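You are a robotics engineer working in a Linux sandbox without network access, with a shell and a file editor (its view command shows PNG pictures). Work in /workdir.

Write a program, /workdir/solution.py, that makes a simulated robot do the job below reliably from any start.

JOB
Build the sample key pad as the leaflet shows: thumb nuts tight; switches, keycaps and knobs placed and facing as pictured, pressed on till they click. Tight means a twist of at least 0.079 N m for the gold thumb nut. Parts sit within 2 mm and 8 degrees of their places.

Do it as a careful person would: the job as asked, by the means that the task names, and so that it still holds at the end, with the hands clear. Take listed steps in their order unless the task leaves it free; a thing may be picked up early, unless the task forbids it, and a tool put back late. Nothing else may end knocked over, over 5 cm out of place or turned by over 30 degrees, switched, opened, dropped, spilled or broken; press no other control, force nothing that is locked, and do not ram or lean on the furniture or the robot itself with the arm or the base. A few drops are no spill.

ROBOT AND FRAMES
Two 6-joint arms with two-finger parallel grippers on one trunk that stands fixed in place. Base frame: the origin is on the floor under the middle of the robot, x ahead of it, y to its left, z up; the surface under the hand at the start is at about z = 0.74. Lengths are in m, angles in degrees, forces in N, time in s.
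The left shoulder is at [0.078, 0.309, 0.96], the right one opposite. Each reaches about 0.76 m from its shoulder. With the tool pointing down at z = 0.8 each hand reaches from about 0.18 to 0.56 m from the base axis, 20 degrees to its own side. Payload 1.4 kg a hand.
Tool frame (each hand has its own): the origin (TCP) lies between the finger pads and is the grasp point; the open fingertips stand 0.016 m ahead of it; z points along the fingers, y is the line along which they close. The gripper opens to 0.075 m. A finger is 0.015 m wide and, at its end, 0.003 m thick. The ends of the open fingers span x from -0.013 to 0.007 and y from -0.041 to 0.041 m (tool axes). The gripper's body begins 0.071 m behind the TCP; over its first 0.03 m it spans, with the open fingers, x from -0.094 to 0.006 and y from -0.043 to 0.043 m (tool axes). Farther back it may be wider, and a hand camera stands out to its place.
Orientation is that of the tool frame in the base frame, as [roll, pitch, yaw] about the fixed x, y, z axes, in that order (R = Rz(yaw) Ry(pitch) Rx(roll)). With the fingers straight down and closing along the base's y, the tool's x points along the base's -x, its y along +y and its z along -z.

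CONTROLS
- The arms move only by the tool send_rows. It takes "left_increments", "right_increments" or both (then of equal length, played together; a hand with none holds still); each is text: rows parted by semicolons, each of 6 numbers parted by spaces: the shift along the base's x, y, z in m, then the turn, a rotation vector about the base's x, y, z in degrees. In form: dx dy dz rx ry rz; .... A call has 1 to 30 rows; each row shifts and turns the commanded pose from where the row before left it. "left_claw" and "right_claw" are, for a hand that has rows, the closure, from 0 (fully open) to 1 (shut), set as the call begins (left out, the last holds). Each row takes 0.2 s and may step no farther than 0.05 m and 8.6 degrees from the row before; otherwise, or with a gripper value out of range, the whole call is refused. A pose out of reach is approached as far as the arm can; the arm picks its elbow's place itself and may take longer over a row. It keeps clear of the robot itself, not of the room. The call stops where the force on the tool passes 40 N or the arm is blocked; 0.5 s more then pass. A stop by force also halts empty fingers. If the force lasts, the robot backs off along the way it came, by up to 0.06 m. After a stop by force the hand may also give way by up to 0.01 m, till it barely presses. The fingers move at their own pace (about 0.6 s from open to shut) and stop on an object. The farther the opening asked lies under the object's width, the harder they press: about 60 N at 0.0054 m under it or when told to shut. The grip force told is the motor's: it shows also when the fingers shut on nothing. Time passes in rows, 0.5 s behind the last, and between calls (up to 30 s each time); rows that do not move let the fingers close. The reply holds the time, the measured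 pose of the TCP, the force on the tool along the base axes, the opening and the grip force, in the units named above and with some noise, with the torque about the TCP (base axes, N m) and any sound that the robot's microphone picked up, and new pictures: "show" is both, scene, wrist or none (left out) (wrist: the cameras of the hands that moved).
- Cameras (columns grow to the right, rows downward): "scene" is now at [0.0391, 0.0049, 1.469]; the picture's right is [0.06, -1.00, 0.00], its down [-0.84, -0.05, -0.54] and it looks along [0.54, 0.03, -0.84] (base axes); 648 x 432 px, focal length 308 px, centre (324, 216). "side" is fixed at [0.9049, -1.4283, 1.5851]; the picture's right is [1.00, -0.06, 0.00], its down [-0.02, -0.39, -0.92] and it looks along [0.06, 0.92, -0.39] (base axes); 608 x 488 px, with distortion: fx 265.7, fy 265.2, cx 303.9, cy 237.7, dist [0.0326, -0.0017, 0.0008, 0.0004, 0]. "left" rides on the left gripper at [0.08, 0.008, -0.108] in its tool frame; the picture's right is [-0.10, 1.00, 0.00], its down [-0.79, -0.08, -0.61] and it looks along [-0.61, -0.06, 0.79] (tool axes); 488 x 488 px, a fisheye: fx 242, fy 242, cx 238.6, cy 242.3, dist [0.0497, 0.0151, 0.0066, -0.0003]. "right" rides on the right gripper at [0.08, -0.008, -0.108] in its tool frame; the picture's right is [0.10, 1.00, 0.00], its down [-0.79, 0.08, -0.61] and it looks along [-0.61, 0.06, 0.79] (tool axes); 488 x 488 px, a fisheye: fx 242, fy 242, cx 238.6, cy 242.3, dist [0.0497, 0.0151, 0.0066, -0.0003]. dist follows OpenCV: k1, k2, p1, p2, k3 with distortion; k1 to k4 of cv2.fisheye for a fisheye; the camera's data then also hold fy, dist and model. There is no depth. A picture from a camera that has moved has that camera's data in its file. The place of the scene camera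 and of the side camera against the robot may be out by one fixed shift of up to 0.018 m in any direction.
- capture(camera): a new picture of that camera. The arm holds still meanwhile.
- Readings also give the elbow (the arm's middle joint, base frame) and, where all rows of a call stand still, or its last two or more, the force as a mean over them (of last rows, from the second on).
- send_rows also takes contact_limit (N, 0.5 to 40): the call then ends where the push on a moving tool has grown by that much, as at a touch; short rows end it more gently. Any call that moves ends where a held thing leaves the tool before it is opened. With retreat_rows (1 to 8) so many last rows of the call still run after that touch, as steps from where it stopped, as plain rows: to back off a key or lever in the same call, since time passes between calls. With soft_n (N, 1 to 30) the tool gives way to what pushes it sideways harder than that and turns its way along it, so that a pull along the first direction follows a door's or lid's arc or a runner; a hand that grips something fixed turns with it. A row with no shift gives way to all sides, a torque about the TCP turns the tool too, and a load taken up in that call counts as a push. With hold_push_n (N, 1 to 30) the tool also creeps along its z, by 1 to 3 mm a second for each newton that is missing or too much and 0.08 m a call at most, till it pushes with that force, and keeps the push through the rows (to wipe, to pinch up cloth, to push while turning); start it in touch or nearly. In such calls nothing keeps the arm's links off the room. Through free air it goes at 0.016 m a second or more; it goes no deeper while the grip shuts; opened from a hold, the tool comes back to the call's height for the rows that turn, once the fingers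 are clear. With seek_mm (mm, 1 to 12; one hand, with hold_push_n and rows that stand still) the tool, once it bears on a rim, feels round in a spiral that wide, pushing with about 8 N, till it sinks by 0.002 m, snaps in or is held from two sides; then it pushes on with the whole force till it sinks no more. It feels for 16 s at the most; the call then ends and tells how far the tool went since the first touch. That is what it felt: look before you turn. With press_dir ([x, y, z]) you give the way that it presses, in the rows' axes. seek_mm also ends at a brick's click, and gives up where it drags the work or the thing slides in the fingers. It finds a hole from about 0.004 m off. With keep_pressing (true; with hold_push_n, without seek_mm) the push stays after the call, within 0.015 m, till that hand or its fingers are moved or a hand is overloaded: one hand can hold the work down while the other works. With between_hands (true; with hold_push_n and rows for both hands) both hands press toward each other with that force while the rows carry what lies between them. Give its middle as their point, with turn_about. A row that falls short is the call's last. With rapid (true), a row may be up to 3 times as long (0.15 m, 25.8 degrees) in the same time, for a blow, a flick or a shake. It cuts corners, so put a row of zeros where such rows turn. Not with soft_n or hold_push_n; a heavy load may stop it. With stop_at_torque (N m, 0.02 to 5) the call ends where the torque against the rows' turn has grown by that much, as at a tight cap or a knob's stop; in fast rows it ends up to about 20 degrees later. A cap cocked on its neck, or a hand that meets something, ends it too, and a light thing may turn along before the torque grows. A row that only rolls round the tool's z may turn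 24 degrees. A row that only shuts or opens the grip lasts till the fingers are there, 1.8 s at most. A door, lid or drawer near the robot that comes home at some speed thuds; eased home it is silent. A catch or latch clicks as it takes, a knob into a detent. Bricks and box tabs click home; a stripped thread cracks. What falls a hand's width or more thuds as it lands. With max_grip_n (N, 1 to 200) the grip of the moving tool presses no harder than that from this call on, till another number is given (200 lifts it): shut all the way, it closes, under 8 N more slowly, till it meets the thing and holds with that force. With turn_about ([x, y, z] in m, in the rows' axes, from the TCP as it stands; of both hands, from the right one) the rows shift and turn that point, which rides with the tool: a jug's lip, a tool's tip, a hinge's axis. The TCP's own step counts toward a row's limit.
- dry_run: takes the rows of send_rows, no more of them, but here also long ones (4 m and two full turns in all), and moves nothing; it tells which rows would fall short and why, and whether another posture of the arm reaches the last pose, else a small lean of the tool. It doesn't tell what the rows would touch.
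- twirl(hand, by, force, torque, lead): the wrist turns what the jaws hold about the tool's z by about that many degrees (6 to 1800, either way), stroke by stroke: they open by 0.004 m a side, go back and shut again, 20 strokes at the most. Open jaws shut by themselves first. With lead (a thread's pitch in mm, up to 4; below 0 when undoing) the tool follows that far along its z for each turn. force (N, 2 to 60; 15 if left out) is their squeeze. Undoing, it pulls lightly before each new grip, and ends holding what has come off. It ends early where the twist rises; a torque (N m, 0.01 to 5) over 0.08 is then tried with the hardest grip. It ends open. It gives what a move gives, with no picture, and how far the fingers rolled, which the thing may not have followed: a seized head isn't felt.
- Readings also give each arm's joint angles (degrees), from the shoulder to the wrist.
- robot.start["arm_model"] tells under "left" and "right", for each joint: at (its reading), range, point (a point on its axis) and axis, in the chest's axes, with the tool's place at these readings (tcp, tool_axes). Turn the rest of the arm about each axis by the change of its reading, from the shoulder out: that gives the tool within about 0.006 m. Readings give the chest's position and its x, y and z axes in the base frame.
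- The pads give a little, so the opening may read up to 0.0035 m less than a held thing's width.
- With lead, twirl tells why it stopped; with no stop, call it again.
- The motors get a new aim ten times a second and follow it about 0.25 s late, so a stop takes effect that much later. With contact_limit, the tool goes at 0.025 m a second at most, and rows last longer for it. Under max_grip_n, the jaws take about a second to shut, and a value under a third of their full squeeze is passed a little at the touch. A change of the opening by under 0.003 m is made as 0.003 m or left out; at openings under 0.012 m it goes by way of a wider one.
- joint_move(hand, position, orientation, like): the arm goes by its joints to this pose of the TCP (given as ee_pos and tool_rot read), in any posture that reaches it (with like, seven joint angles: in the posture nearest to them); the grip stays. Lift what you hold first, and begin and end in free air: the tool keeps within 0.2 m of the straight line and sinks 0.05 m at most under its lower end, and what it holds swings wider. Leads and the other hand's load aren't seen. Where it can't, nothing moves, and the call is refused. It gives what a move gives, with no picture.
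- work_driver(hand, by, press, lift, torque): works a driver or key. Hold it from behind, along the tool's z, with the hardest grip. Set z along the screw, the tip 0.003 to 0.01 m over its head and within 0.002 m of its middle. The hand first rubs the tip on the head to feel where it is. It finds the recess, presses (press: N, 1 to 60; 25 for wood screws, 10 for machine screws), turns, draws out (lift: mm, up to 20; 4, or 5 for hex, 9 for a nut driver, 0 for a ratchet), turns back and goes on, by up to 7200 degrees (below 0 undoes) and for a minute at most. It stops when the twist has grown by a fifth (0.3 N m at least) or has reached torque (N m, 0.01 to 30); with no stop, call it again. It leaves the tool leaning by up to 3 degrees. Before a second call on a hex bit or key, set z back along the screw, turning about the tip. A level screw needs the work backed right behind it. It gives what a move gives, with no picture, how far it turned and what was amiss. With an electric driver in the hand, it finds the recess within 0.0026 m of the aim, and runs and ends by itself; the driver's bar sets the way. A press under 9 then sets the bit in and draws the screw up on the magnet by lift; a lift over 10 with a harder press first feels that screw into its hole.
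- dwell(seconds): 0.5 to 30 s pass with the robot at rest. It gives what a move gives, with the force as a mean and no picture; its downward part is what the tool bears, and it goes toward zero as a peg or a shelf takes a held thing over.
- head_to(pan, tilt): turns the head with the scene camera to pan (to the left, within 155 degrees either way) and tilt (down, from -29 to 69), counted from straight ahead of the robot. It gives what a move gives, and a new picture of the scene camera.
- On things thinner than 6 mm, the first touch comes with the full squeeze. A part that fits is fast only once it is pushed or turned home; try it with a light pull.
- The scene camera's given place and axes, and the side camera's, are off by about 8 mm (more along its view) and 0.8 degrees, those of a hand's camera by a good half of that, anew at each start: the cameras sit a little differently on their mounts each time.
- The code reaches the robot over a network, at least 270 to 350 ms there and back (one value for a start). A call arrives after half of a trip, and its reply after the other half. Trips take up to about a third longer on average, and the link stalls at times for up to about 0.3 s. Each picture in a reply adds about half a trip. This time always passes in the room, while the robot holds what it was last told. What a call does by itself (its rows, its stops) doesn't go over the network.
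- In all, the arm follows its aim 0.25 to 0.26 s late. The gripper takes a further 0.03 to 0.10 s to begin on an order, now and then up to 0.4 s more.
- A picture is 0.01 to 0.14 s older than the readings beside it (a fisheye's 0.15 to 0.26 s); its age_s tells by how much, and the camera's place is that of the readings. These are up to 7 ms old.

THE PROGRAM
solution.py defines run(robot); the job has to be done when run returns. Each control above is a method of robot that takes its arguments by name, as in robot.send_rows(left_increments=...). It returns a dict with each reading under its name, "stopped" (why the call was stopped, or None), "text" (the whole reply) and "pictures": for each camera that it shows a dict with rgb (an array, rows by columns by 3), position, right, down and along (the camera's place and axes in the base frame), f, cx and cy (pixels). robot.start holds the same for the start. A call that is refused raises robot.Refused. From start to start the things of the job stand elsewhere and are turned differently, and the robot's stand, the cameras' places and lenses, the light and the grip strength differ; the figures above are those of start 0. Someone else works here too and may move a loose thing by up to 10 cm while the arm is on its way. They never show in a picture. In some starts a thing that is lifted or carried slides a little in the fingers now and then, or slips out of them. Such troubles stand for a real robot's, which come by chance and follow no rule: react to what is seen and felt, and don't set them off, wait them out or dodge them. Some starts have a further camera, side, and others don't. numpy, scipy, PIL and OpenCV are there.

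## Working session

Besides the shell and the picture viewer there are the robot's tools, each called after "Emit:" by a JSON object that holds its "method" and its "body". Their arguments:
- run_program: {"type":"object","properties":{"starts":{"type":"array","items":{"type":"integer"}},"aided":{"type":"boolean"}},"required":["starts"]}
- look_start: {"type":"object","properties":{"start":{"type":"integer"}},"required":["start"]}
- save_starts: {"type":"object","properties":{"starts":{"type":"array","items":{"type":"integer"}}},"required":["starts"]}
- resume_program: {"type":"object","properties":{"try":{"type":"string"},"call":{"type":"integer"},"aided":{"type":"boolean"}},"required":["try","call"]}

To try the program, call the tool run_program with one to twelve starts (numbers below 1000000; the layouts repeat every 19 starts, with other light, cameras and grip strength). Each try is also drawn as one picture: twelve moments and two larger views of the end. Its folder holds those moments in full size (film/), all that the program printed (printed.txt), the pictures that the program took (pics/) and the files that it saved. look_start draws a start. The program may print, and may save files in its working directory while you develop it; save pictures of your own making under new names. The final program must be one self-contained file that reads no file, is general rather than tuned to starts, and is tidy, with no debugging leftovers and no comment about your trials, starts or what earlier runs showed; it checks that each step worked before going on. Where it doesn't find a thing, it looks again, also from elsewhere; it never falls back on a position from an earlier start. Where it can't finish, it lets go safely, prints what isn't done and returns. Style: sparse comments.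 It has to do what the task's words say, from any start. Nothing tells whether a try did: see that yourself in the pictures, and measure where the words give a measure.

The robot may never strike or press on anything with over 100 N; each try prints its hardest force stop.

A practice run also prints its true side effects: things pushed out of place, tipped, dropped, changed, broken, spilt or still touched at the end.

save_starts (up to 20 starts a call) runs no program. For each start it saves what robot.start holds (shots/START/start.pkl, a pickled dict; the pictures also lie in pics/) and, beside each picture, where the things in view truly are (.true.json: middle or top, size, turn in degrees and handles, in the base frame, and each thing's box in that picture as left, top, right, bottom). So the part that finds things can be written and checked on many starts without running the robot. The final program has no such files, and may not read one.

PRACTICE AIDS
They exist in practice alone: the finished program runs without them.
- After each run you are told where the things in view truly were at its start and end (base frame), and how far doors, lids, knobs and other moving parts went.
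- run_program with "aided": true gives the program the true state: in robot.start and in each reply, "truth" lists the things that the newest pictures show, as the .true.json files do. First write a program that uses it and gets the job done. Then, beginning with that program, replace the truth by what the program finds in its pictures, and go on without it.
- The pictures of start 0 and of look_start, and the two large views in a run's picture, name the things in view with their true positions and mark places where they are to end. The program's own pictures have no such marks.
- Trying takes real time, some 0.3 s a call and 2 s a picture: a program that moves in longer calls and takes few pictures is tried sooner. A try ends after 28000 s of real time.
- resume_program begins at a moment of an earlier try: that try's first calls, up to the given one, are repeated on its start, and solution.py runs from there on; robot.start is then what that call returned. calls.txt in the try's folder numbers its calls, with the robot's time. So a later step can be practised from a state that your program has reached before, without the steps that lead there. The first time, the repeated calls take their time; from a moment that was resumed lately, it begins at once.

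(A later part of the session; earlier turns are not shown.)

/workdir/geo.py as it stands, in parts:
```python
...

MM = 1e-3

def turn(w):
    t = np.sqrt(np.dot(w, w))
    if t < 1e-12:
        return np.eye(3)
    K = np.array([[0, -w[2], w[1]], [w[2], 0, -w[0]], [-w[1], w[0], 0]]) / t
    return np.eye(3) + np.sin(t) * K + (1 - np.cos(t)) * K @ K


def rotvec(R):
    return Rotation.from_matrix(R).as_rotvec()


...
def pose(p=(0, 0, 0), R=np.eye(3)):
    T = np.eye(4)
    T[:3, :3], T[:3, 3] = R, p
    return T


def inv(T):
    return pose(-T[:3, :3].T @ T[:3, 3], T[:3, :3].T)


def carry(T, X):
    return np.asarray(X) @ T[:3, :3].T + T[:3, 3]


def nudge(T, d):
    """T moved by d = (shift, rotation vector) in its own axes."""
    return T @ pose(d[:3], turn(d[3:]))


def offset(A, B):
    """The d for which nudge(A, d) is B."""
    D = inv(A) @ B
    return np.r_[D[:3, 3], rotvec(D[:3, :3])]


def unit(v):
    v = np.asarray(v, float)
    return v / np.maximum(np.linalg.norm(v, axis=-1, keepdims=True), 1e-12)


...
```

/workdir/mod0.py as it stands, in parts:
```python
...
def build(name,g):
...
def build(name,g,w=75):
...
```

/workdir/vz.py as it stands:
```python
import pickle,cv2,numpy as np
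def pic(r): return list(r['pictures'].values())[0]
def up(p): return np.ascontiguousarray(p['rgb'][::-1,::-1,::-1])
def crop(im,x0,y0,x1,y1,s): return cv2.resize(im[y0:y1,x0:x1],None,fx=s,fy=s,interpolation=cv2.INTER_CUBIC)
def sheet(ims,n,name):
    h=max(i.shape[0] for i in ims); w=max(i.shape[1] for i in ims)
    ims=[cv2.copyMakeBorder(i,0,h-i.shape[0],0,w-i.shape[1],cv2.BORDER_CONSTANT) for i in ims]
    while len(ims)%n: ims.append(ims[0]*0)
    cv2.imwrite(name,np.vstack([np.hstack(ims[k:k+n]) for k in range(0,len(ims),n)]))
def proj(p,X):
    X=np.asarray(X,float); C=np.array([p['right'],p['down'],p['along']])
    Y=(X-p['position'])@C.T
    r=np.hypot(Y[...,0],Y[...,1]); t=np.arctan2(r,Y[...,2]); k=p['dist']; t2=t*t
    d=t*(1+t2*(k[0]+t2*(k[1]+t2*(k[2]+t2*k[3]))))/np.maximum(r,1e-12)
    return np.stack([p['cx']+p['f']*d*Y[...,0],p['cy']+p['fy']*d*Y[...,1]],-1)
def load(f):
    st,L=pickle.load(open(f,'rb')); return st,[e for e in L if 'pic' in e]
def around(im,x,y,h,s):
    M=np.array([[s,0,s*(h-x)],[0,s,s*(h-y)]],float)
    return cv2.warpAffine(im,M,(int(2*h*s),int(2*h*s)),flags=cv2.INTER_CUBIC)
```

```bash
cd /workdir
mkdir -p src; cp geo.py src/a_geo.py
cat > src/b_shapes.py <<'E'


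# ---------------------------------------------------------------- shapes (drawn in mm)

def square(a, b=None, x=0, y=0):
    b = a if b is None else b
    return np.array([[-a, -b], [a, -b], [a, b], [-a, b]]) / 2 + [x, y]


def circle(d, x=0, y=0, n=24):
    t = np.arange(n) * 2 * np.pi / n
    return d / 2 * np.c_[np.cos(t), np.sin(t)] + [x, y]


def rounded(a, b, r):
    arc = circle(2 * r, n=12)
    return np.vstack([arc[np.arange(k, k + 4) % 12] + c
                      for k, c in zip((6, 9, 0, 3), square(a - 2 * r, b - 2 * r))])


class Shape:
    """Points along the edges of a thing, and the convex solids that hide what lies behind it."""

    def __init__(self, step=2):
        self.step, self.solids = step * MM, []
        self.points, self.along, self.face1, self.face2 = (np.zeros((0, 3)) for _ in range(4))
        self.smooth = np.zeros(0, bool)

    def edge(self, a, b, face1, face2, smooth=False):
        n = max(1, round(np.linalg.norm(b - a) / self.step))
        self.points = np.vstack([self.points, a + np.outer((np.arange(n) + .5) / n, b - a)])
        self.along = np.vstack([self.along, np.tile(unit(b - a), (n, 1))])
        self.face1 = np.vstack([self.face1, np.tile(face1, (n, 1))])
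        self.face2 = np.vstack([self.face2, np.tile(face2, (n, 1))])
        self.smooth = np.r_[self.smooth, np.full(n, smooth)]

    def loft(self, *rings, smooth=False, edges=True, solid=True, soft=()):
        """A convex body through (height, outline) rings; soft rings show only in silhouette."""
        V = [np.c_[ring, np.full(len(ring), z)] * MM for z, ring in rings]
        n = len(V[0])
        sides = [unit(np.cross(np.roll(a, -1, 0) - a, b - a)) for a, b in zip(V, V[1:])]
        faces = [np.tile(-UP, (n, 1))] + sides + [np.tile(UP, (n, 1))]
        for k, v in enumerate(V if edges else []):
            for i in range(n):
                self.edge(v[i], v[(i + 1) % n], faces[k][i], faces[k + 1][i], k in soft)
                if k:
                    self.edge(V[k - 1][i], v[i], sides[k - 1][i - 1], sides[k - 1][i], smooth)
        if solid:
            normals, corners = np.vstack(sides + [UP, -UP]), np.vstack(V)
            self.solids.append((normals, (corners @ normals.T).max(0), corners))
        return self

    def prism(self, z0, z1, outline, **kw):
        return self.loft((z0, outline), (z1, outline), **kw)

    def mark(self, z, outline, face=UP):
        v = np.c_[outline, np.full(len(outline), z)] * MM
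        for i in range(len(v)):
            self.edge(v[i - 1], v[i], face, face)
        return self

    def add(self, other, T=np.eye(4)):
        R = T[:3, :3]
        self.points = np.vstack([self.points, carry(T, other.points)])
        for name in ('along', 'face1', 'face2'):
            setattr(self, name, np.vstack([getattr(self, name), getattr(other, name) @ R.T]))
        self.smooth = np.r_[self.smooth, other.smooth]
        self.solids += moved(other.solids, T)
        return self

    def corners(self):
        return np.vstack([s[2] for s in self.solids])


def moved(solids, T):
    R = T[:3, :3]
    return [(A @ R.T, b + A @ R.T @ T[:3, 3], carry(T, V)) for A, b, V in solids]


def hidden(solids, X, grow=0.):
    """Which points X the solids hide from the origin."""
    out, rays = np.zeros(len(X), bool), unit(X)
    for A, b, V in solids:
        axis = unit(V.mean(0))
        cone = np.arccos((unit(V) @ axis).min()) + .05
        i = np.flatnonzero(~out & (rays @ axis > np.cos(cone)))
        slope = X[i] @ A.T
        t = (b + grow) / np.where(np.abs(slope) < 1e-12, 1e-12, slope)
        out[i] = np.where(slope < 0, t, 0).max(1).clip(0) < np.where(slope >= 0, t, 1).min(1).clip(None, 1)
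    return out


STUDS, SHAFTS = (-85, 85), (28, 56)
KEYS = tuple(-58 + 19.05 * k for k in range(4))
DECK, RAILS, STUD_TOP = 12, 16, 30
BOARD_THICK, PLATE_THICK, SHAFT_TOP = 1.6, 5, 19.6
PLATE_TOP = RAILS + BOARD_THICK + PLATE_THICK


def base_shape():
    s = Shape().prism(2, DECK, rounded(190, 50, 5), smooth=True)
    for x in STUDS:
        s.prism(DECK, RAILS, square(140, 5, 0, np.sign(x) * 14))
        s.prism(DECK, RAILS, circle(9.5, x, n=6))
        s.prism(RAILS, STUD_TOP - .5, circle(4, x, n=12), smooth=True)
    return s.mark(DECK, square(60, 6.2, -50, -21.9))


def board_shape():
    s = Shape().prism(0, BOARD_THICK, square(186, 44), soft=(0,))
    for x in STUDS:
        s.mark(BOARD_THICK, circle(4.7, x, n=8)).mark(BOARD_THICK, circle(9.4, x, n=16))
    for x in KEYS:
        s.mark(BOARD_THICK, circle(3.5, x, n=8)).mark(BOARD_THICK, circle(8.2, x, n=16))
    for x in SHAFTS:
        s.prism(BOARD_THICK, 7.6, square(12, x=x))
        s.prism(7.6, SHAFT_TOP - .5, circle(5.9, x, n=12), smooth=True)
    return s


def plate_shape():
    s = Shape().prism(0, PLATE_THICK, square(188, 46), solid=False)
    holes = sorted([(x, 4.6) for x in STUDS] + [(x, 14.3) for x in KEYS] + [(x, 14.7) for x in SHAFTS])
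    for x, size in holes:
        s.mark(PLATE_THICK, square(size, x=x) if size > 5 else circle(size, x, n=8))
    for x in KEYS:
        s.mark(PLATE_THICK, square(14, 7, x, -16.5))
    ends = [-94] + [x + side * size / 2 for x, size in holes for side in (-1, 1)] + [94]
    bars = [square(b - a, 16, (a + b) / 2) for a, b in zip(ends[::2], ends[1::2])]
    bars += [square(188, 15.8, 0, side * 15.1) for side in (-1, 1)]
    bars += [square(6, 6, x, side * 5.3) for x in STUDS for side in (-1, 1)]
    for bar in bars:
        s.prism(0, PLATE_THICK, bar, edges=False)
    return s


def switch_shape():
    s = Shape(1).prism(0, 5, square(14))
    s.loft((5, square(15.6)), (8.4, square(15.6)), (11, square(13.4)), soft=(1,))
    return s.prism(11, 15, square(4, 1.3)).prism(11, 15, square(1.3, 4))


def cap_shape():
    return Shape(1).loft((0, square(18)), (6.5, square(18)), (10.4, square(14.6)), soft=(1,))


def nut_shape():
    return Shape(1).prism(0, 14.3, circle(14, n=32), smooth=True)


def knob_shape():
    return Shape(1).loft((0, circle(18, n=40)), (15.6, circle(16.5, n=40)), smooth=True)


def hand_shape(width, edges=False):
    """The fingers at this opening, and the gripper's body, in the tool frame."""
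    s = Shape(1)
    for side in (-1, 1):
        def ring(z, far, near, thick):
            return z, square(near - far, thick, (near + far) / 2, side * (width / MM + thick) / 2)
        knee, root = ring(-10.8, -25.6, 6.5, 7.6), ring(-30, -32.7, 7.1, 14.8)
        s.loft(knee, ring(16, -5.3, 6.5, 2.7), edges=edges, smooth=True, soft=(0, 1))
        s.loft(root, knee, edges=False).loft(ring(-66, -80, 10, 34), root, edges=False)
    return s.prism(-200, -55, square(108, 150, -42), edges=False)


SHAPES = dict(base=base_shape(), board=board_shape(), plate=plate_shape(), switch=switch_shape(),
              cap=cap_shape(), nut=nut_shape(), knob=knob_shape())
E
sed -i 's/^MM = 1e-3/MM = 1e-3\nUP = np.array([0., 0., 1.])\nTABLE = 0.74/' src/a_geo.py
cat > src/c_view.py <<'E'


# ---------------------------------------------------------------- pictures

GAMMA = 1.5


def spread(shift, tilt, yaw=None, height=None):
    """Standard deviations of a pose: mm, and degrees."""
    return np.r_[np.array([shift, shift, shift if height is None else height]) * MM,
                 np.radians([tilt, tilt, tilt if yaw is None else yaw])]


class Fit:
    def __init__(self, T, info=np.zeros((6, 6)), quality=0., count=0):
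        self.T, self.info, self.quality, self.count = T, info, quality, count


class View:
    """A picture of a hand camera. Poses here are in the camera's frame."""

    def __init__(self, picture):
        self.rgb = picture['rgb'].astype(np.float32)
        self.f = np.array([picture['f'], picture.get('fy', picture['f'])])
        self.centre = np.array([picture['cx'], picture['cy']])
        self.dist = np.asarray(picture.get('dist', np.zeros(4)))
        axes = np.array([picture[k] for k in ('right', 'down', 'along')]).T
        self.told = pose(picture['position'], Rotation.from_matrix(axes).as_matrix())
        self.size = np.array(self.rgb.shape[1::-1])
        self.gain = 130 / max(np.median(self.rgb[20:200, 120:370, 1]), 30)
        self.soft = cv2.GaussianBlur((self.rgb * self.gain / 130) ** GAMMA, (0, 0), .6)
        self.slopes = {}

    def stretch(self, t):
        k, t2 = self.dist, t * t
        return t * (1 + t2 * (k[0] + t2 * (k[1] + t2 * (k[2] + t2 * k[3]))))

    def project(self, X):
        r = np.maximum(np.hypot(X[..., 0], X[..., 1]), 1e-12)
        return self.centre + self.f * X[..., :2] * (self.stretch(np.arctan2(r, X[..., 2])) / r)[..., None]

    def rays(self, uv):
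        p = (np.asarray(uv, float) - self.centre) / self.f
        angles = np.linspace(0, 1.4, 500)
        t = np.interp(np.linalg.norm(p, axis=-1), self.stretch(angles), angles)[..., None]
        return np.concatenate([unit(p) * np.sin(t), np.cos(t)], -1)

    def inside(self, uv, margin=4):
        return ((uv > margin) & (uv < self.size - 1 - margin)).all(-1) & \
            (np.linalg.norm((uv - self.centre) / self.f, axis=-1) < 1.12)

    def sample(self, image, uv, how=cv2.INTER_LINEAR):
        uv = uv.astype(np.float32)
        return cv2.remap(image, uv[..., 0], uv[..., 1], how, borderMode=cv2.BORDER_REPLICATE)

    def visible(self, shape, T, blockers):
        eye = unit(inv(T)[:3, 3] - shape.points)
        a, b = (eye * shape.face1).sum(1), (eye * shape.face2).sum(1)
        i = np.flatnonzero(np.where(shape.smooth, a * b < 0, np.maximum(a, b) > .08))
        i = i[self.inside(self.project(carry(T, shape.points[i])))]
        i = i[~hidden(blockers, carry(T, shape.points[i]), .7 * MM)]
        return i[~hidden(moved(shape.solids, T), carry(T, shape.points[i]), -.1 * MM)]

    def outline(self, shape, T, i):
        """Pixels, edge normals and the pixels' derivatives by the pose."""
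        P = shape.points[i]
        moves = [shape.along[i]] + [np.broadcast_to(e, P.shape) for e in np.eye(3)] + \
            [np.cross(e, P) for e in np.eye(3)]
        uv = self.project(carry(T, P))
        d = (self.project(carry(T, P + 1e-5 * np.array(moves))) - uv) / 1e-5
        return uv, unit(d[0])[:, ::-1] * [-1, 1], d[1:].transpose(1, 2, 0)

    def nearest_edges(self, uv, normal, reach):
        steps = np.arange(-reach - 1, reach + 1.01, .5)
        line = uv[:, None] + steps[:, None] * normal[:, None]
        side = (normal[:, ::-1] * [-1, 1])[:, None]
        profile = sum(self.sample(self.soft, line + k * side, cv2.INTER_CUBIC) for k in (-1, 0, 1)) / 3
        slope = np.linalg.norm(profile[:, 2:] - profile[:, :-2], axis=2)
        strength = slope[:, 1:-1] * 130 / GAMMA / (profile[:, 2:-2].max(2).clip(0) + .1) ** (1 - 1 / GAMMA)
        peak = (slope[:, 1:-1] >= slope[:, :-2]) & (slope[:, 1:-1] > slope[:, 2:])
        score = peak * np.minimum(strength, 25) * np.exp(-.5 * (steps[2:-2] / (.6 * reach)) ** 2)
        row, j = np.arange(len(uv)), score.argmax(1)
        a, b, c = (slope[row, j + k] for k in range(3))
        weight = peak[row, j] * np.clip((strength[row, j] - 3) / 10, 0, 1)
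        return steps[j + 2] + (.25 * (a - c) / np.minimum(a - 2 * b + c, -1e-9)).clip(-.3, .3), weight

    def refine(self, shape, T, prior, sigma, blockers, reaches=(3, 2, 1.5, 1.5)):
        stiff = np.diag(1 / sigma ** 2)
        for k, reach in enumerate(reaches):
            if k % 2 == 0:
                i = self.visible(shape, T, blockers)
            if len(i) < 12:
                return Fit(T)
            uv, normal, J = self.outline(shape, T, i)
            J = np.einsum('na,nak->nk', normal, J)
            gap, sure = self.nearest_edges(uv, normal, reach)
            d, off = np.zeros(6), offset(prior, T)
            for _ in range(4):
                w = sure / (1 + ((gap - J @ d) / (.3 * reach)) ** 2) ** 2 / .4 ** 2
                info = (J.T * w) @ J
                d = np.linalg.solve(info + stiff, (J.T * w) @ gap - stiff @ off)
            T = nudge(T, d)
        hits = sure * np.exp(-.5 * ((gap - J @ d) / .5) ** 2)
        return Fit(T, info, float(hits.mean()), len(i))

    def slope_image(self, blur):
        if blur not in self.slopes:
            g = cv2.GaussianBlur(self.rgb * self.gain, (0, 0), blur) * blur / 8
            self.slopes[blur] = cv2.Sobel(g, cv2.CV_32F, 1, 0), cv2.Sobel(g, cv2.CV_32F, 0, 1)
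        return self.slopes[blur]

    def guesses(self, shape, T, sigma, blockers, keep):
        """The poses about T whose edges best fall on the picture's."""
        i = self.visible(shape, T, blockers)
        if len(i) < 12:
            return []
        rng = np.random.default_rng(0)
        uv, normal, J = self.outline(shape, T, rng.permutation(i)[:120])
        normal = normal.astype(np.float32)
        J = (J * sigma).astype(np.float32)
        swing = np.sqrt((J ** 2).sum(1).mean(0))
        best = np.zeros((1, 6))
        for blur, jitter in ((2., np.ones(6) * 1.2), (2., 2.5 / swing), (1., 1.2 / swing), (1., .7 / swing)):
            jitter = np.minimum(jitter, 1.2 if len(best) == 1 else .6)
            count = 1200 if len(best) == 1 else 20
            d = np.vstack([best, np.repeat(best, count, 0) + rng.normal(size=(len(best) * count, 6)) * jitter])
            at = uv + (J.reshape(-1, 6) @ d.T.astype(np.float32)).T.reshape(len(d), -1, 2)
            gx, gy = (self.sample(g, at, cv2.INTER_NEAREST) for g in self.slope_image(blur))
            across = gx * normal[:, :1] + gy * normal[:, 1:]
            score = np.sqrt(np.einsum('abc,abc->ab', across, across)).clip(0, 12).mean(1)
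            best = d[np.argsort(-score + .03 * (d ** 2).sum(1))[:30]]
        apart = []
        for d in best:
            if all(np.linalg.norm((d - e) * swing) > 1.5 for e in apart):
                apart.append(d)
        return [nudge(T, d * sigma) for d in apart[:keep]]

    def locate(self, shape, T, sigma, blockers, keep=3):
        """The best fit of the shape near T, which is known to within sigma."""
        starts = [T] + self.guesses(shape, T, sigma, blockers, keep)
        fits = [self.refine(shape, S, T, sigma, blockers) for S in starts]
        return max(fits, key=lambda f: f.quality - .004 * ((offset(T, f.T) / sigma) ** 2).sum())
E
cat > src/d_arm.py <<'E'


# ---------------------------------------------------------------- arms

JOINTS = [0, 1, 3, 4, 5, 6]
DOWN = np.diag([-1., 1., -1.])
TIP = np.array([2, 0, 16]) * MM
OPEN = 0.075
CAL_SIGMA = np.r_[np.radians([1.5, 1.5, 2, 4, 2, 2.5]), np.radians([3, 3, 5]), [3 * MM] * 3, np.radians([.5] * 3)]


class Stuck(Exception):
    """A step did not work out."""


class Arm:
    """Joint angles are as read; tool and camera poses are the true ones, by the calibration."""

    def __init__(self, robot, side):
        self.robot, self.side, self.sign = robot, side, 1 if side == 'left' else -1
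        start = robot.start
        model, chest = start['arm_model'][side], np.array(start['chest position'])
        self.home, self.limits = np.radians(model['at'])[JOINTS], np.radians(model['range'])[JOINTS]
        self.pivots, self.axes = np.array(model['point'])[JOINTS] + chest, unit(np.array(model['axis'])[JOINTS])
        self.flange = pose(model['tcp'] + chest, Rotation.from_matrix(np.transpose(model['tool_axes'])).as_matrix())
        self.read(start)
        self.mount = inv(self.chain(self.q)[0]) @ View(start['pictures'][side]).told
        self.grip = inv(self.mount)
        self.cal = np.zeros(15)
        self.command = self.q.copy()
        self.lag = np.radians([[-.2, -.7, -.45, -.1, -.3, -.22], [.2, .5, .3, .1, .3, .22]])

    def chain(self, q):
        R, t, pivots, axes = np.eye(3), np.zeros(3), np.zeros((6, 3)), np.zeros((6, 3))
        for j in range(6):
            pivots[j], axes[j] = R @ self.pivots[j] + t, R @ self.axes[j]
            R = R @ turn(self.axes[j] * (q[j] - self.home[j]))
            t = pivots[j] - R @ self.pivots[j]
        return pose(t, R) @ self.flange, pivots, axes

    def levers(self, q):
        """How gravity loads the shoulder, the elbow and the wrist."""
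        T, pivots, axes = self.chain(q)
        return np.cross(axes[1:4], carry(T, [-.03, 0, -.1]) - pivots[1:4])[:, 2] + [.3, .2, 0]

    def bent(self, q, levers=None):
        return q + self.cal[:6] + np.r_[0, self.cal[6:9] * (self.levers(q) if levers is None else levers), 0, 0]

    def camera(self, q):
        return nudge(self.chain(self.bent(q))[0] @ self.mount, self.cal[9:])

    def tool(self, q=None):
        return self.camera(self.q if q is None else q) @ self.grip

    def nominal(self, T, q):
        """Joint angles near q that put the uncalibrated tool at T, or None."""
        q = q.copy()
        for _ in range(25):
            now, pivots, axes = self.chain(q)
            error = np.r_[T[:3, 3] - now[:3, 3], rotvec(T[:3, :3] @ now[:3, :3].T)]
            if np.abs(error).max() < 1e-6:
                return q
            J = np.vstack([np.cross(axes, now[:3, 3] - pivots).T, axes.T])
            step = np.linalg.solve(J.T @ J + 1e-7 * np.eye(6), J.T @ error)
            q += step * min(1, .5 / np.abs(step).max())
            q[2] = max(q[2], np.radians(16))
        return None

    def solve(self, T, seed=None):
        """Joint angles that put the true tool at T, or None."""
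        goal = T @ inv(nudge(self.mount, self.cal[9:]) @ self.grip)
        if seed is None:
            wrist = carry(goal, [-.044, 0, -.165]) - self.pivots[0]
            if np.hypot(*wrist[:2]) > .62:
                return None
            heading = np.arctan2(wrist[1], wrist[0])
            local = turn(-heading * UP) @ goal[:3, :3]
            roll = np.arctan2(local[1, 0], local[1, 1])
            seed = np.r_[-self.sign * heading, np.radians([40, 70, 55, 90]), self.sign * -roll]
        bent = self.nominal(goal, seed)
        if bent is None:
            return None
        q = bent - self.cal[:6]
        for _ in range(2):
            q = q + bent - self.bent(q)
        return q

    def slack(self, q):
        """Degrees to the nearest joint limit or to the stretched elbow."""
        return np.degrees(min((q - self.limits[:, 0]).min(), (self.limits[:, 1] - q).min(), q[2] - np.radians(18)))

    def reaches(self, T, margin=6):
        """The joint angles for T if it is safely within reach and clear of the bench and the stand."""
        body = carry(T, [[.085, 0, -.11], [-.094, .06, -.07], [-.094, -.06, -.07], [0, .07, -.07], [0, -.07, -.07]])
        if (body[:, 2] < TABLE + .022).any() or ((body[:, 0] < .21) & (body[:, 2] < .9)).any():
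            return None
        q = self.solve(T)
        return q if q is not None and self.slack(q) > margin else None

    def read(self, reply):
        self.reply, name = reply, self.side + '_'
        q = np.radians(reply[name + 'joint angles'])[JOINTS]
        T, pivots, axes = self.chain(q)
        R = Rotation.from_euler('xyz', reply[name + 'tool_rot'], degrees=True).as_matrix()
        J = np.vstack([np.cross(axes, T[:3, 3] - pivots).T * 15, axes.T, np.eye(6)])
        error = np.r_[(reply[name + 'ee_pos'] - T[:3, 3]) * 15, rotvec(R @ T[:3, :3].T), np.zeros(6)]
        self.q = q + np.linalg.lstsq(J, error, rcond=None)[0]
        self.width, self.force = reply[name + 'width'], np.array(reply[name + 'ft_force'])

    def send(self, commands, claw=None, **options):
        """Play joint-space commands as rows. Returns the text of the replies."""
        rows, at, text = [], self.chain(self.command)[0], ''
        for q in commands:
            T = self.chain(q)[0]
            step = np.r_[T[:3, 3] - at[:3, 3], np.degrees(rotvec(T[:3, :3] @ at[:3, :3].T))]
            n = int(max(np.linalg.norm(step[:3]) / .048, np.linalg.norm(step[3:]) / 8.4)) + 1
            rows += [' '.join('%.6f' % v for v in step / n)] * n
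            at = T
        self.command = commands[-1].copy()
        if claw is not None:
            options[self.side + '_claw'] = float(np.clip(1 - claw / OPEN, 0, 1))
        for k in range(0, len(rows), 30):
            options[self.side + '_increments'] = ';'.join(rows[k:k + 30])
            self.read(self.robot.send_rows(**options))
            text += self.reply['text']
            if self.reply['stopped'] or 'out of reach' in text:
                self.command = self.q.copy()
                break
        return text

    def aim(self, q):
        """The command at which the sticky joints should come to rest at q."""
        gap = q - self.q
        fresh = q + np.where(gap > 0, self.lag[1], self.lag[0])
        creep = self.command + gap
        creeping = (np.abs(gap) < np.radians(.5)) & ((creep - fresh) * gap > 0)
        return np.where(np.abs(gap) < np.radians(.04), self.command, np.where(creeping, creep, fresh))

    def path(self, T, step):
        """Joint angles on a way to T that does not dip under the straight line."""
        goal = self.solve(T)
        if goal is None or self.slack(goal) < 0:
            raise Stuck('the %s arm cannot reach there' % self.side)
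        now = self.tool()
        d = offset(now, T)
        n = int(max(np.linalg.norm(d[:3]) / step, np.abs(goal - self.q).max() / np.radians(7.5))) + 1
        straight = np.abs(goal - self.q).max() < np.radians(25)
        way = []
        for s in np.arange(1, n) / n:
            q = self.q + s * (goal - self.q)
            S = nudge(now, s * d) if straight else self.tool(q)
            S[2, 3] = max(S[2, 3], now[2, 3] + s * (T[2, 3] - now[2, 3]))
            better = self.solve(S, q)
            way.append(q if better is None or self.slack(better) < 0 else better)
        return way + [goal]

    def go(self, *poses, step=.03, **options):
        """Move through the poses in free air."""
        commands, q, command = [], self.q, self.command
        try:
            for T in poses:
                for self_q in self.path(T, step):
                    self.command = self.aim(self_q)
                    self.q = self_q
                    commands.append(self.command)
            goal = self.q
        finally:
            self.q, self.command = q, command
        text = self.send(commands, **options)
        if self.reply['stopped'] or 'out of reach' in text:
            raise Stuck('the %s arm was stopped on its way' % self.side)
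        moved_far = np.abs(goal - q) > np.radians(1)
        behind = self.command - self.q
        for row, way in zip(self.lag, (goal < q, goal > q)):
            row += .1 * moved_far * way * (behind - row).clip(-.005, .005)
        self.command = self.q + behind.clip(self.lag[0] - np.radians(.6), self.lag[1] + np.radians(.6))
        return text

    def miss(self, T, points):
        return carry(T, points) - carry(self.tool(), points)

    def settle(self, T, across=.5, height=1., points=(TIP,), tries=6):
        """Edge toward T till the given tool points are within so many mm of their places."""
        for _ in range(tries):
            d = self.miss(T, points) / MM
            if np.hypot(d[:, 0], d[:, 1]).max() < across and abs(d[:, 2].mean()) < height:
                return True
            self.go(T)
        return False

    def jaws(self, width, force=200):
        self.send([self.command] * 2, claw=width, max_grip_n=force)

    def snap(self):
        view = View(self.robot.capture(camera=self.side)['pictures'][self.side])
        view.arm, view.q = self, self.nominal(view.told @ inv(self.mount), self.q)
        view.hand = moved(hand_shape(self.width).solids, self.grip)
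        self.q = view.q
        return view

    def find_fingers(self, views):
        """Where the open fingers are in the camera's frame."""
        shape, sigma = hand_shape(self.width, edges=True), spread(4, .05)
        tips = Shape().add(shape)
        keep = shape.points[:, 2] > 13 * MM
        for name in ('points', 'along', 'face1', 'face2', 'smooth'):
            setattr(tips, name, np.repeat(getattr(shape, name)[keep], 2, 0))
        tips.solids = []
        shape.add(tips)
        fits = sorted((v.locate(shape, inv(self.mount), sigma, [], 6) for v in views), key=lambda f: -f.quality)
        good = [offset(inv(self.mount), f.T) for f in fits if f.quality > fits[0].quality - .1]
        self.grip = nudge(inv(self.mount), np.median(good, 0))
        return fits
E
cat > src/e_world.py <<'E'


# ---------------------------------------------------------------- calibration

FLAT = spread(1000, .1, 1000, height=.1)
LOOSE = spread(1000, 1000)
PICTURE_SLOP = spread(.5, .1)


class Landmark:
    """A thing at rest: its pose, and what is known of that without looking."""

    def __init__(self, T, sigma):
        self.T, self.prior, self.sigma = T, T.copy(), sigma


def lever_arms(T, pivots, axes):
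    """How a thing at T seems to move, in its own axes, when the camera turns about each axis."""
    return -np.vstack([(np.cross(axes, T[:3, 3] - pivots) @ T[:3, :3]).T, (axes @ T[:3, :3]).T])


class Calibration:
    """Fits both arms' joint errors and camera mounts, and the landmarks, to all sightings."""

    def __init__(self, arms):
        self.arms, self.sightings = arms, []

    def add(self, view, mark, fit):
        eye = inv(fit.T)
        J = np.c_[np.eye(6)[:, :3], lever_arms(np.eye(4), np.tile(eye[:3, 3], (3, 1)), np.eye(3))]
        slop = (J * PICTURE_SLOP ** 2) @ J.T + np.diag(spread(.2, .3, .1) ** 2)
        weight = fit.info @ np.linalg.inv(np.eye(6) + slop @ fit.info)
        self.sightings.append((view.arm, view.q, view.arm.levers(view.q), mark, fit.T, weight))

    def solve(self, rounds=2, scale=12):
        marks = list({id(s[3]): s[3] for s in self.sightings}.values())
        slot = {id(m): 30 + 6 * k + np.arange(6) for k, m in enumerate(marks)}
        slot.update({id(a): 15 * k + np.arange(15) for k, a in enumerate(self.arms)})
        for _ in range(rounds):
            sigma = np.concatenate([CAL_SIGMA] * 2 + [m.sigma for m in marks])
            H = np.diag(1 / sigma ** 2)
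            g = -np.concatenate([a.cal for a in self.arms] + [offset(m.prior, m.T) for m in marks]) / sigma ** 2
            self.misfit = []
            for arm, q, levers, mark, seen, weight in self.sightings:
                flange, pivots, axes = arm.chain(arm.bent(q, levers))
                eye = nudge(flange @ arm.mount, arm.cal[9:])
                by_joint = lever_arms(mark.T, pivots, axes)
                J = np.c_[by_joint, by_joint[:, 1:4] * levers,
                          np.vstack([-mark.T[:3, :3].T @ eye[:3, :3], np.zeros((3, 3))]),
                          lever_arms(mark.T, np.tile(eye[:3, 3], (3, 1)), eye[:3, :3].T), np.eye(6)]
                error = offset(mark.T, eye @ seen)
                self.misfit.append(error @ weight @ error)
                W = weight / (1 + self.misfit[-1] / scale)
                i = np.r_[slot[id(arm)], slot[id(mark)]]
                H[np.ix_(i, i)] += J.T @ W @ J
                g[i] += J.T @ W @ error
            step = np.linalg.solve(H, g)
            for arm in self.arms:
                arm.cal += step[slot[id(arm)]]
            for mark in marks:
                mark.T = nudge(mark.T, step[slot[id(mark)]])
E
cat > lib.sh <<'E'
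cat src/[a-y]_*.py > lib.py
E
sh lib.sh; cat > dv.py <<'E'
from lib import *
from vz import sheet,load,pickle,around,up
np.set_printoptions(precision=2,suppress=True,linewidth=170)
def draw(v,sh,T,bl=(),s=4,pad=12,more=(),box=None):
    i=v.visible(sh,T,list(bl)); uv=v.project(carry(T,sh.points[i]))
    if not len(uv): uv=v.project(carry(T,sh.points))
    lo=np.floor(uv.min(0)-pad); hi=uv.max(0)+pad
    if box is not None: lo,hi=np.array(box[:2],float),np.array(box[2:],float)
    M=np.array([[s,0,-s*lo[0]],[0,s,-s*lo[1]]],float)
    im=cv2.warpAffine((255*(v.rgb[:,:,::-1]*v.gain/255).clip(0,1)**.8).astype(np.uint8),M,tuple(((hi-lo)*s).astype(int)),flags=cv2.INTER_CUBIC)
    for pts,col in [(uv,(0,255,255))]+[(v.project(carry(T2,s2.points[v.visible(s2,T2,list(b2))])),(255,0,255)) for s2,T2,b2 in more]:
        for u in ((pts-lo)*s).round().astype(int): cv2.rectangle(im,tuple(u),tuple(u+(s>3)),col,-1)
    return np.ascontiguousarray(im[::-1,::-1])
class Fake:
    def __init__(s,st): s.start=st
def mkview(arm,e):
    arm.read(e['r']); arm.robot.capture=lambda camera:{'pictures':{camera:e['pic']}}
    return arm.snap()
E
cat > an7.py <<'E'
from dv import *
import lib,time,sys
for run in ('004_start18','004_start9'):
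  st,P=load(f'runs/{run}/log.pkl')
  for gam in (1,1.5,2.2):
    lib.GAMMA=gam
    arms=[Arm(Fake(st),s) for s in ('left','right')]; A=arms[0]; C=Calibration(arms); marks={}; qs={}
    t0=time.time()
    for name in ('base','board','plate'):
        g,items=pickle.load(open(f'fit_{name}.pkl','rb'))
        for it in items:
            if it['run']!=run or it['side']!='left' or it['q']<.75: continue
            if run=='004_start9' and (name=='plate' and it['k']>25 or name=='base' and it['k']<9): continue
            v=mkview(A,P[it['k']]); T=it['T']@pose([0,0,{'base':-.0036,'board':-.0015,'plate':0}[name]])
            f=v.locate(SHAPES[name],T,spread(2,2),v.hand); qs.setdefault(name,[]).append(f.quality)
            m=marks.setdefault(name,Landmark(it['Tw'],FLAT if name!='plate' else LOOSE)); m.Tw=it['Tw']; C.add(v,m,f)
    t1=time.time(); C.solve(4,1e4); C.solve(4); 
    print(run,gam,{k:round(np.mean(x),3) for k,x in qs.items()},'misfit',np.median(C.misfit),'t',(t1-t0)/len(C.sightings),np.degrees(A.cal[:9]),A.cal[9:12]*1e3,[offset(m.Tw,m.T)[:3]*1e3 for m in marks.values()])
  lib.GAMMA=1.5
  for A in arms:
    vs=[mkview(A,e) for e in P[::3] if e['side']==A.side and e['tag']!='fingers'][:6]
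    print([(offset(inv(A.mount),f.T)[:3]*1e3,round(f.quality,2)) for f in A.find_fingers(vs)])
    for k in range(200):
        q=np.radians(np.random.uniform([-70,10,30,0,60,-110],[70,70,120,85,120,110])); T=A.tool(q); q2=A.solve(T)
        if q2 is None or np.abs(q2-q).max()>1e-3: print('ik fail',np.degrees(q),q2 is None or np.degrees(q2)); break
E
export OMP_NUM_THREADS=1 OPENBLAS_NUM_THREADS=1; time python3 an7.py
```

```text
004_start18 1 {'base': np.float64(0.767), 'board': np.float64(0.826), 'plate': np.float64(0.817)} misfit 3.904678284571566 t 0.07230070921090934 [ 0.14 -0.56  0.09 -3.02  1.56  1.09 -3.79 -1.67 -4.77] [ 1.3   1.61 -3.35] [array([ 7.06, 10.62, -0.02]), array([-12.87,   3.59,   0.02]), array([-3.36, 12.03, -2.09])]
004_start18 1.5 {'base': np.float64(0.776), 'board': np.float64(0.824), 'plate': np.float64(0.81)} misfit 3.990757089623819 t 0.07557264658120963 [ 0.09 -0.52  0.1  -2.94  1.65  1.06 -4.03 -1.68 -4.43] [ 1.33  1.83 -3.48] [array([ 6.34, 10.7 , -0.02]), array([-13.21,   2.68,   0.01]), array([-4.15, 11.42, -2.24])]
004_start18 2.2 {'base': np.float64(0.749), 'board': np.float64(0.807), 'plate': np.float64(0.759)} misfit 4.30344488697509 t 0.0722656616797814 [ 0.05 -0.49  0.16 -2.88  1.76  1.02 -4.44 -1.92 -3.63] [ 1.36  2.14 -3.75] [array([ 5.43, 10.7 , -0.01]), array([-13.45,   1.44,   0.01]), array([-4.96, 10.46, -2.48])]
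[(array([-1.13, -2.26,  3.46]), 0.95), (array([-1.13, -2.26,  3.48]), 0.94), (array([-1.17, -2.26,  3.48]), 0.93), (array([-1.13, -2.27,  3.47]), 0.92), (array([-1.13, -2.26,  3.53]), 0.91), (array([-1.1 , -2.24,  3.42]), 0.89)]
[(array([ 2.23, -1.18, -3.44]), 0.91), (array([ 2.26, -1.18, -3.45]), 0.9), (array([ 2.26, -1.17, -3.49]), 0.88), (array([ 2.18, -1.16, -3.42]), 0.78), (array([ 2.26, -1.17, -3.39]), 0.73), (array([ 2.16, -1.15, -3.27]), 0.69)]
004_start9 1 {'base': np.float64(0.764), 'board': np.float64(0.8), 'plate': np.float64(0.839)} misfit 6.198299659491202 t 0.06644280467714582 [-0.02  1.16 -0.87  5.46 -0.29 -2.43  1.67 -5.32 -8.34] [ 1.32  0.04 -1.16] [array([  1.2 , -20.  ,  -0.01]), array([20.35,  1.37,  0.02]), array([ -1.69, -20.1 ,  -2.04])]
004_start9 1.5 {'base': np.float64(0.781), 'board': np.float64(0.795), 'plate': np.float64(0.841)} misfit 6.129727939670012 t 0.06480939047677177 [ 0.02  1.22 -0.92  5.46 -0.28 -2.45  1.77 -5.31 -8.43] [ 1.32  0.35 -1.12] [array([  1.45, -20.01,   0.  ]), array([20.23,  1.58,  0.01]), array([ -1.41, -19.91,  -2.  ])]
004_start9 2.2 {'base': np.float64(0.761), 'board': np.float64(0.781), 'plate': np.float64(0.81)} misfit 7.606565494153269 t 0.06633283410753522 [ 0.05  1.28 -0.96  5.42 -0.27 -2.5   1.98 -5.48 -8.17] [ 1.33  0.64 -1.08] [array([  1.78, -19.9 ,   0.01]), array([20.01,  1.83, -0.  ]), array([ -1.11, -19.55,  -1.8 ])]
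[(array([-1.76, -0.59,  1.45]), 0.92), (array([-1.74, -0.55,  1.37]), 0.92), (array([-1.8 , -0.58,  1.38]), 0.9), (array([-1.71, -0.54,  1.33]), 0.9), (array([-1.75, -0.55,  1.38]), 0.89), (array([-1.89, -0.51,  1.67]), 0.85)]
[(array([ 2.75, -0.46,  2.02]), 0.76), (array([ 2.53, -0.4 ,  1.63]), 0.76), (array([ 2.3 , -0.54,  1.73]), 0.75), (array([ 1.99, -0.53,  1.83]), 0.73), (array([ 2.13, -0.57,  1.8 ]), 0.72), (array([ 3.02, -0.19,  0.1 ]), 0.59)]
real	0m15.495s
user	0m13.851s
sys	0m0.884s
```

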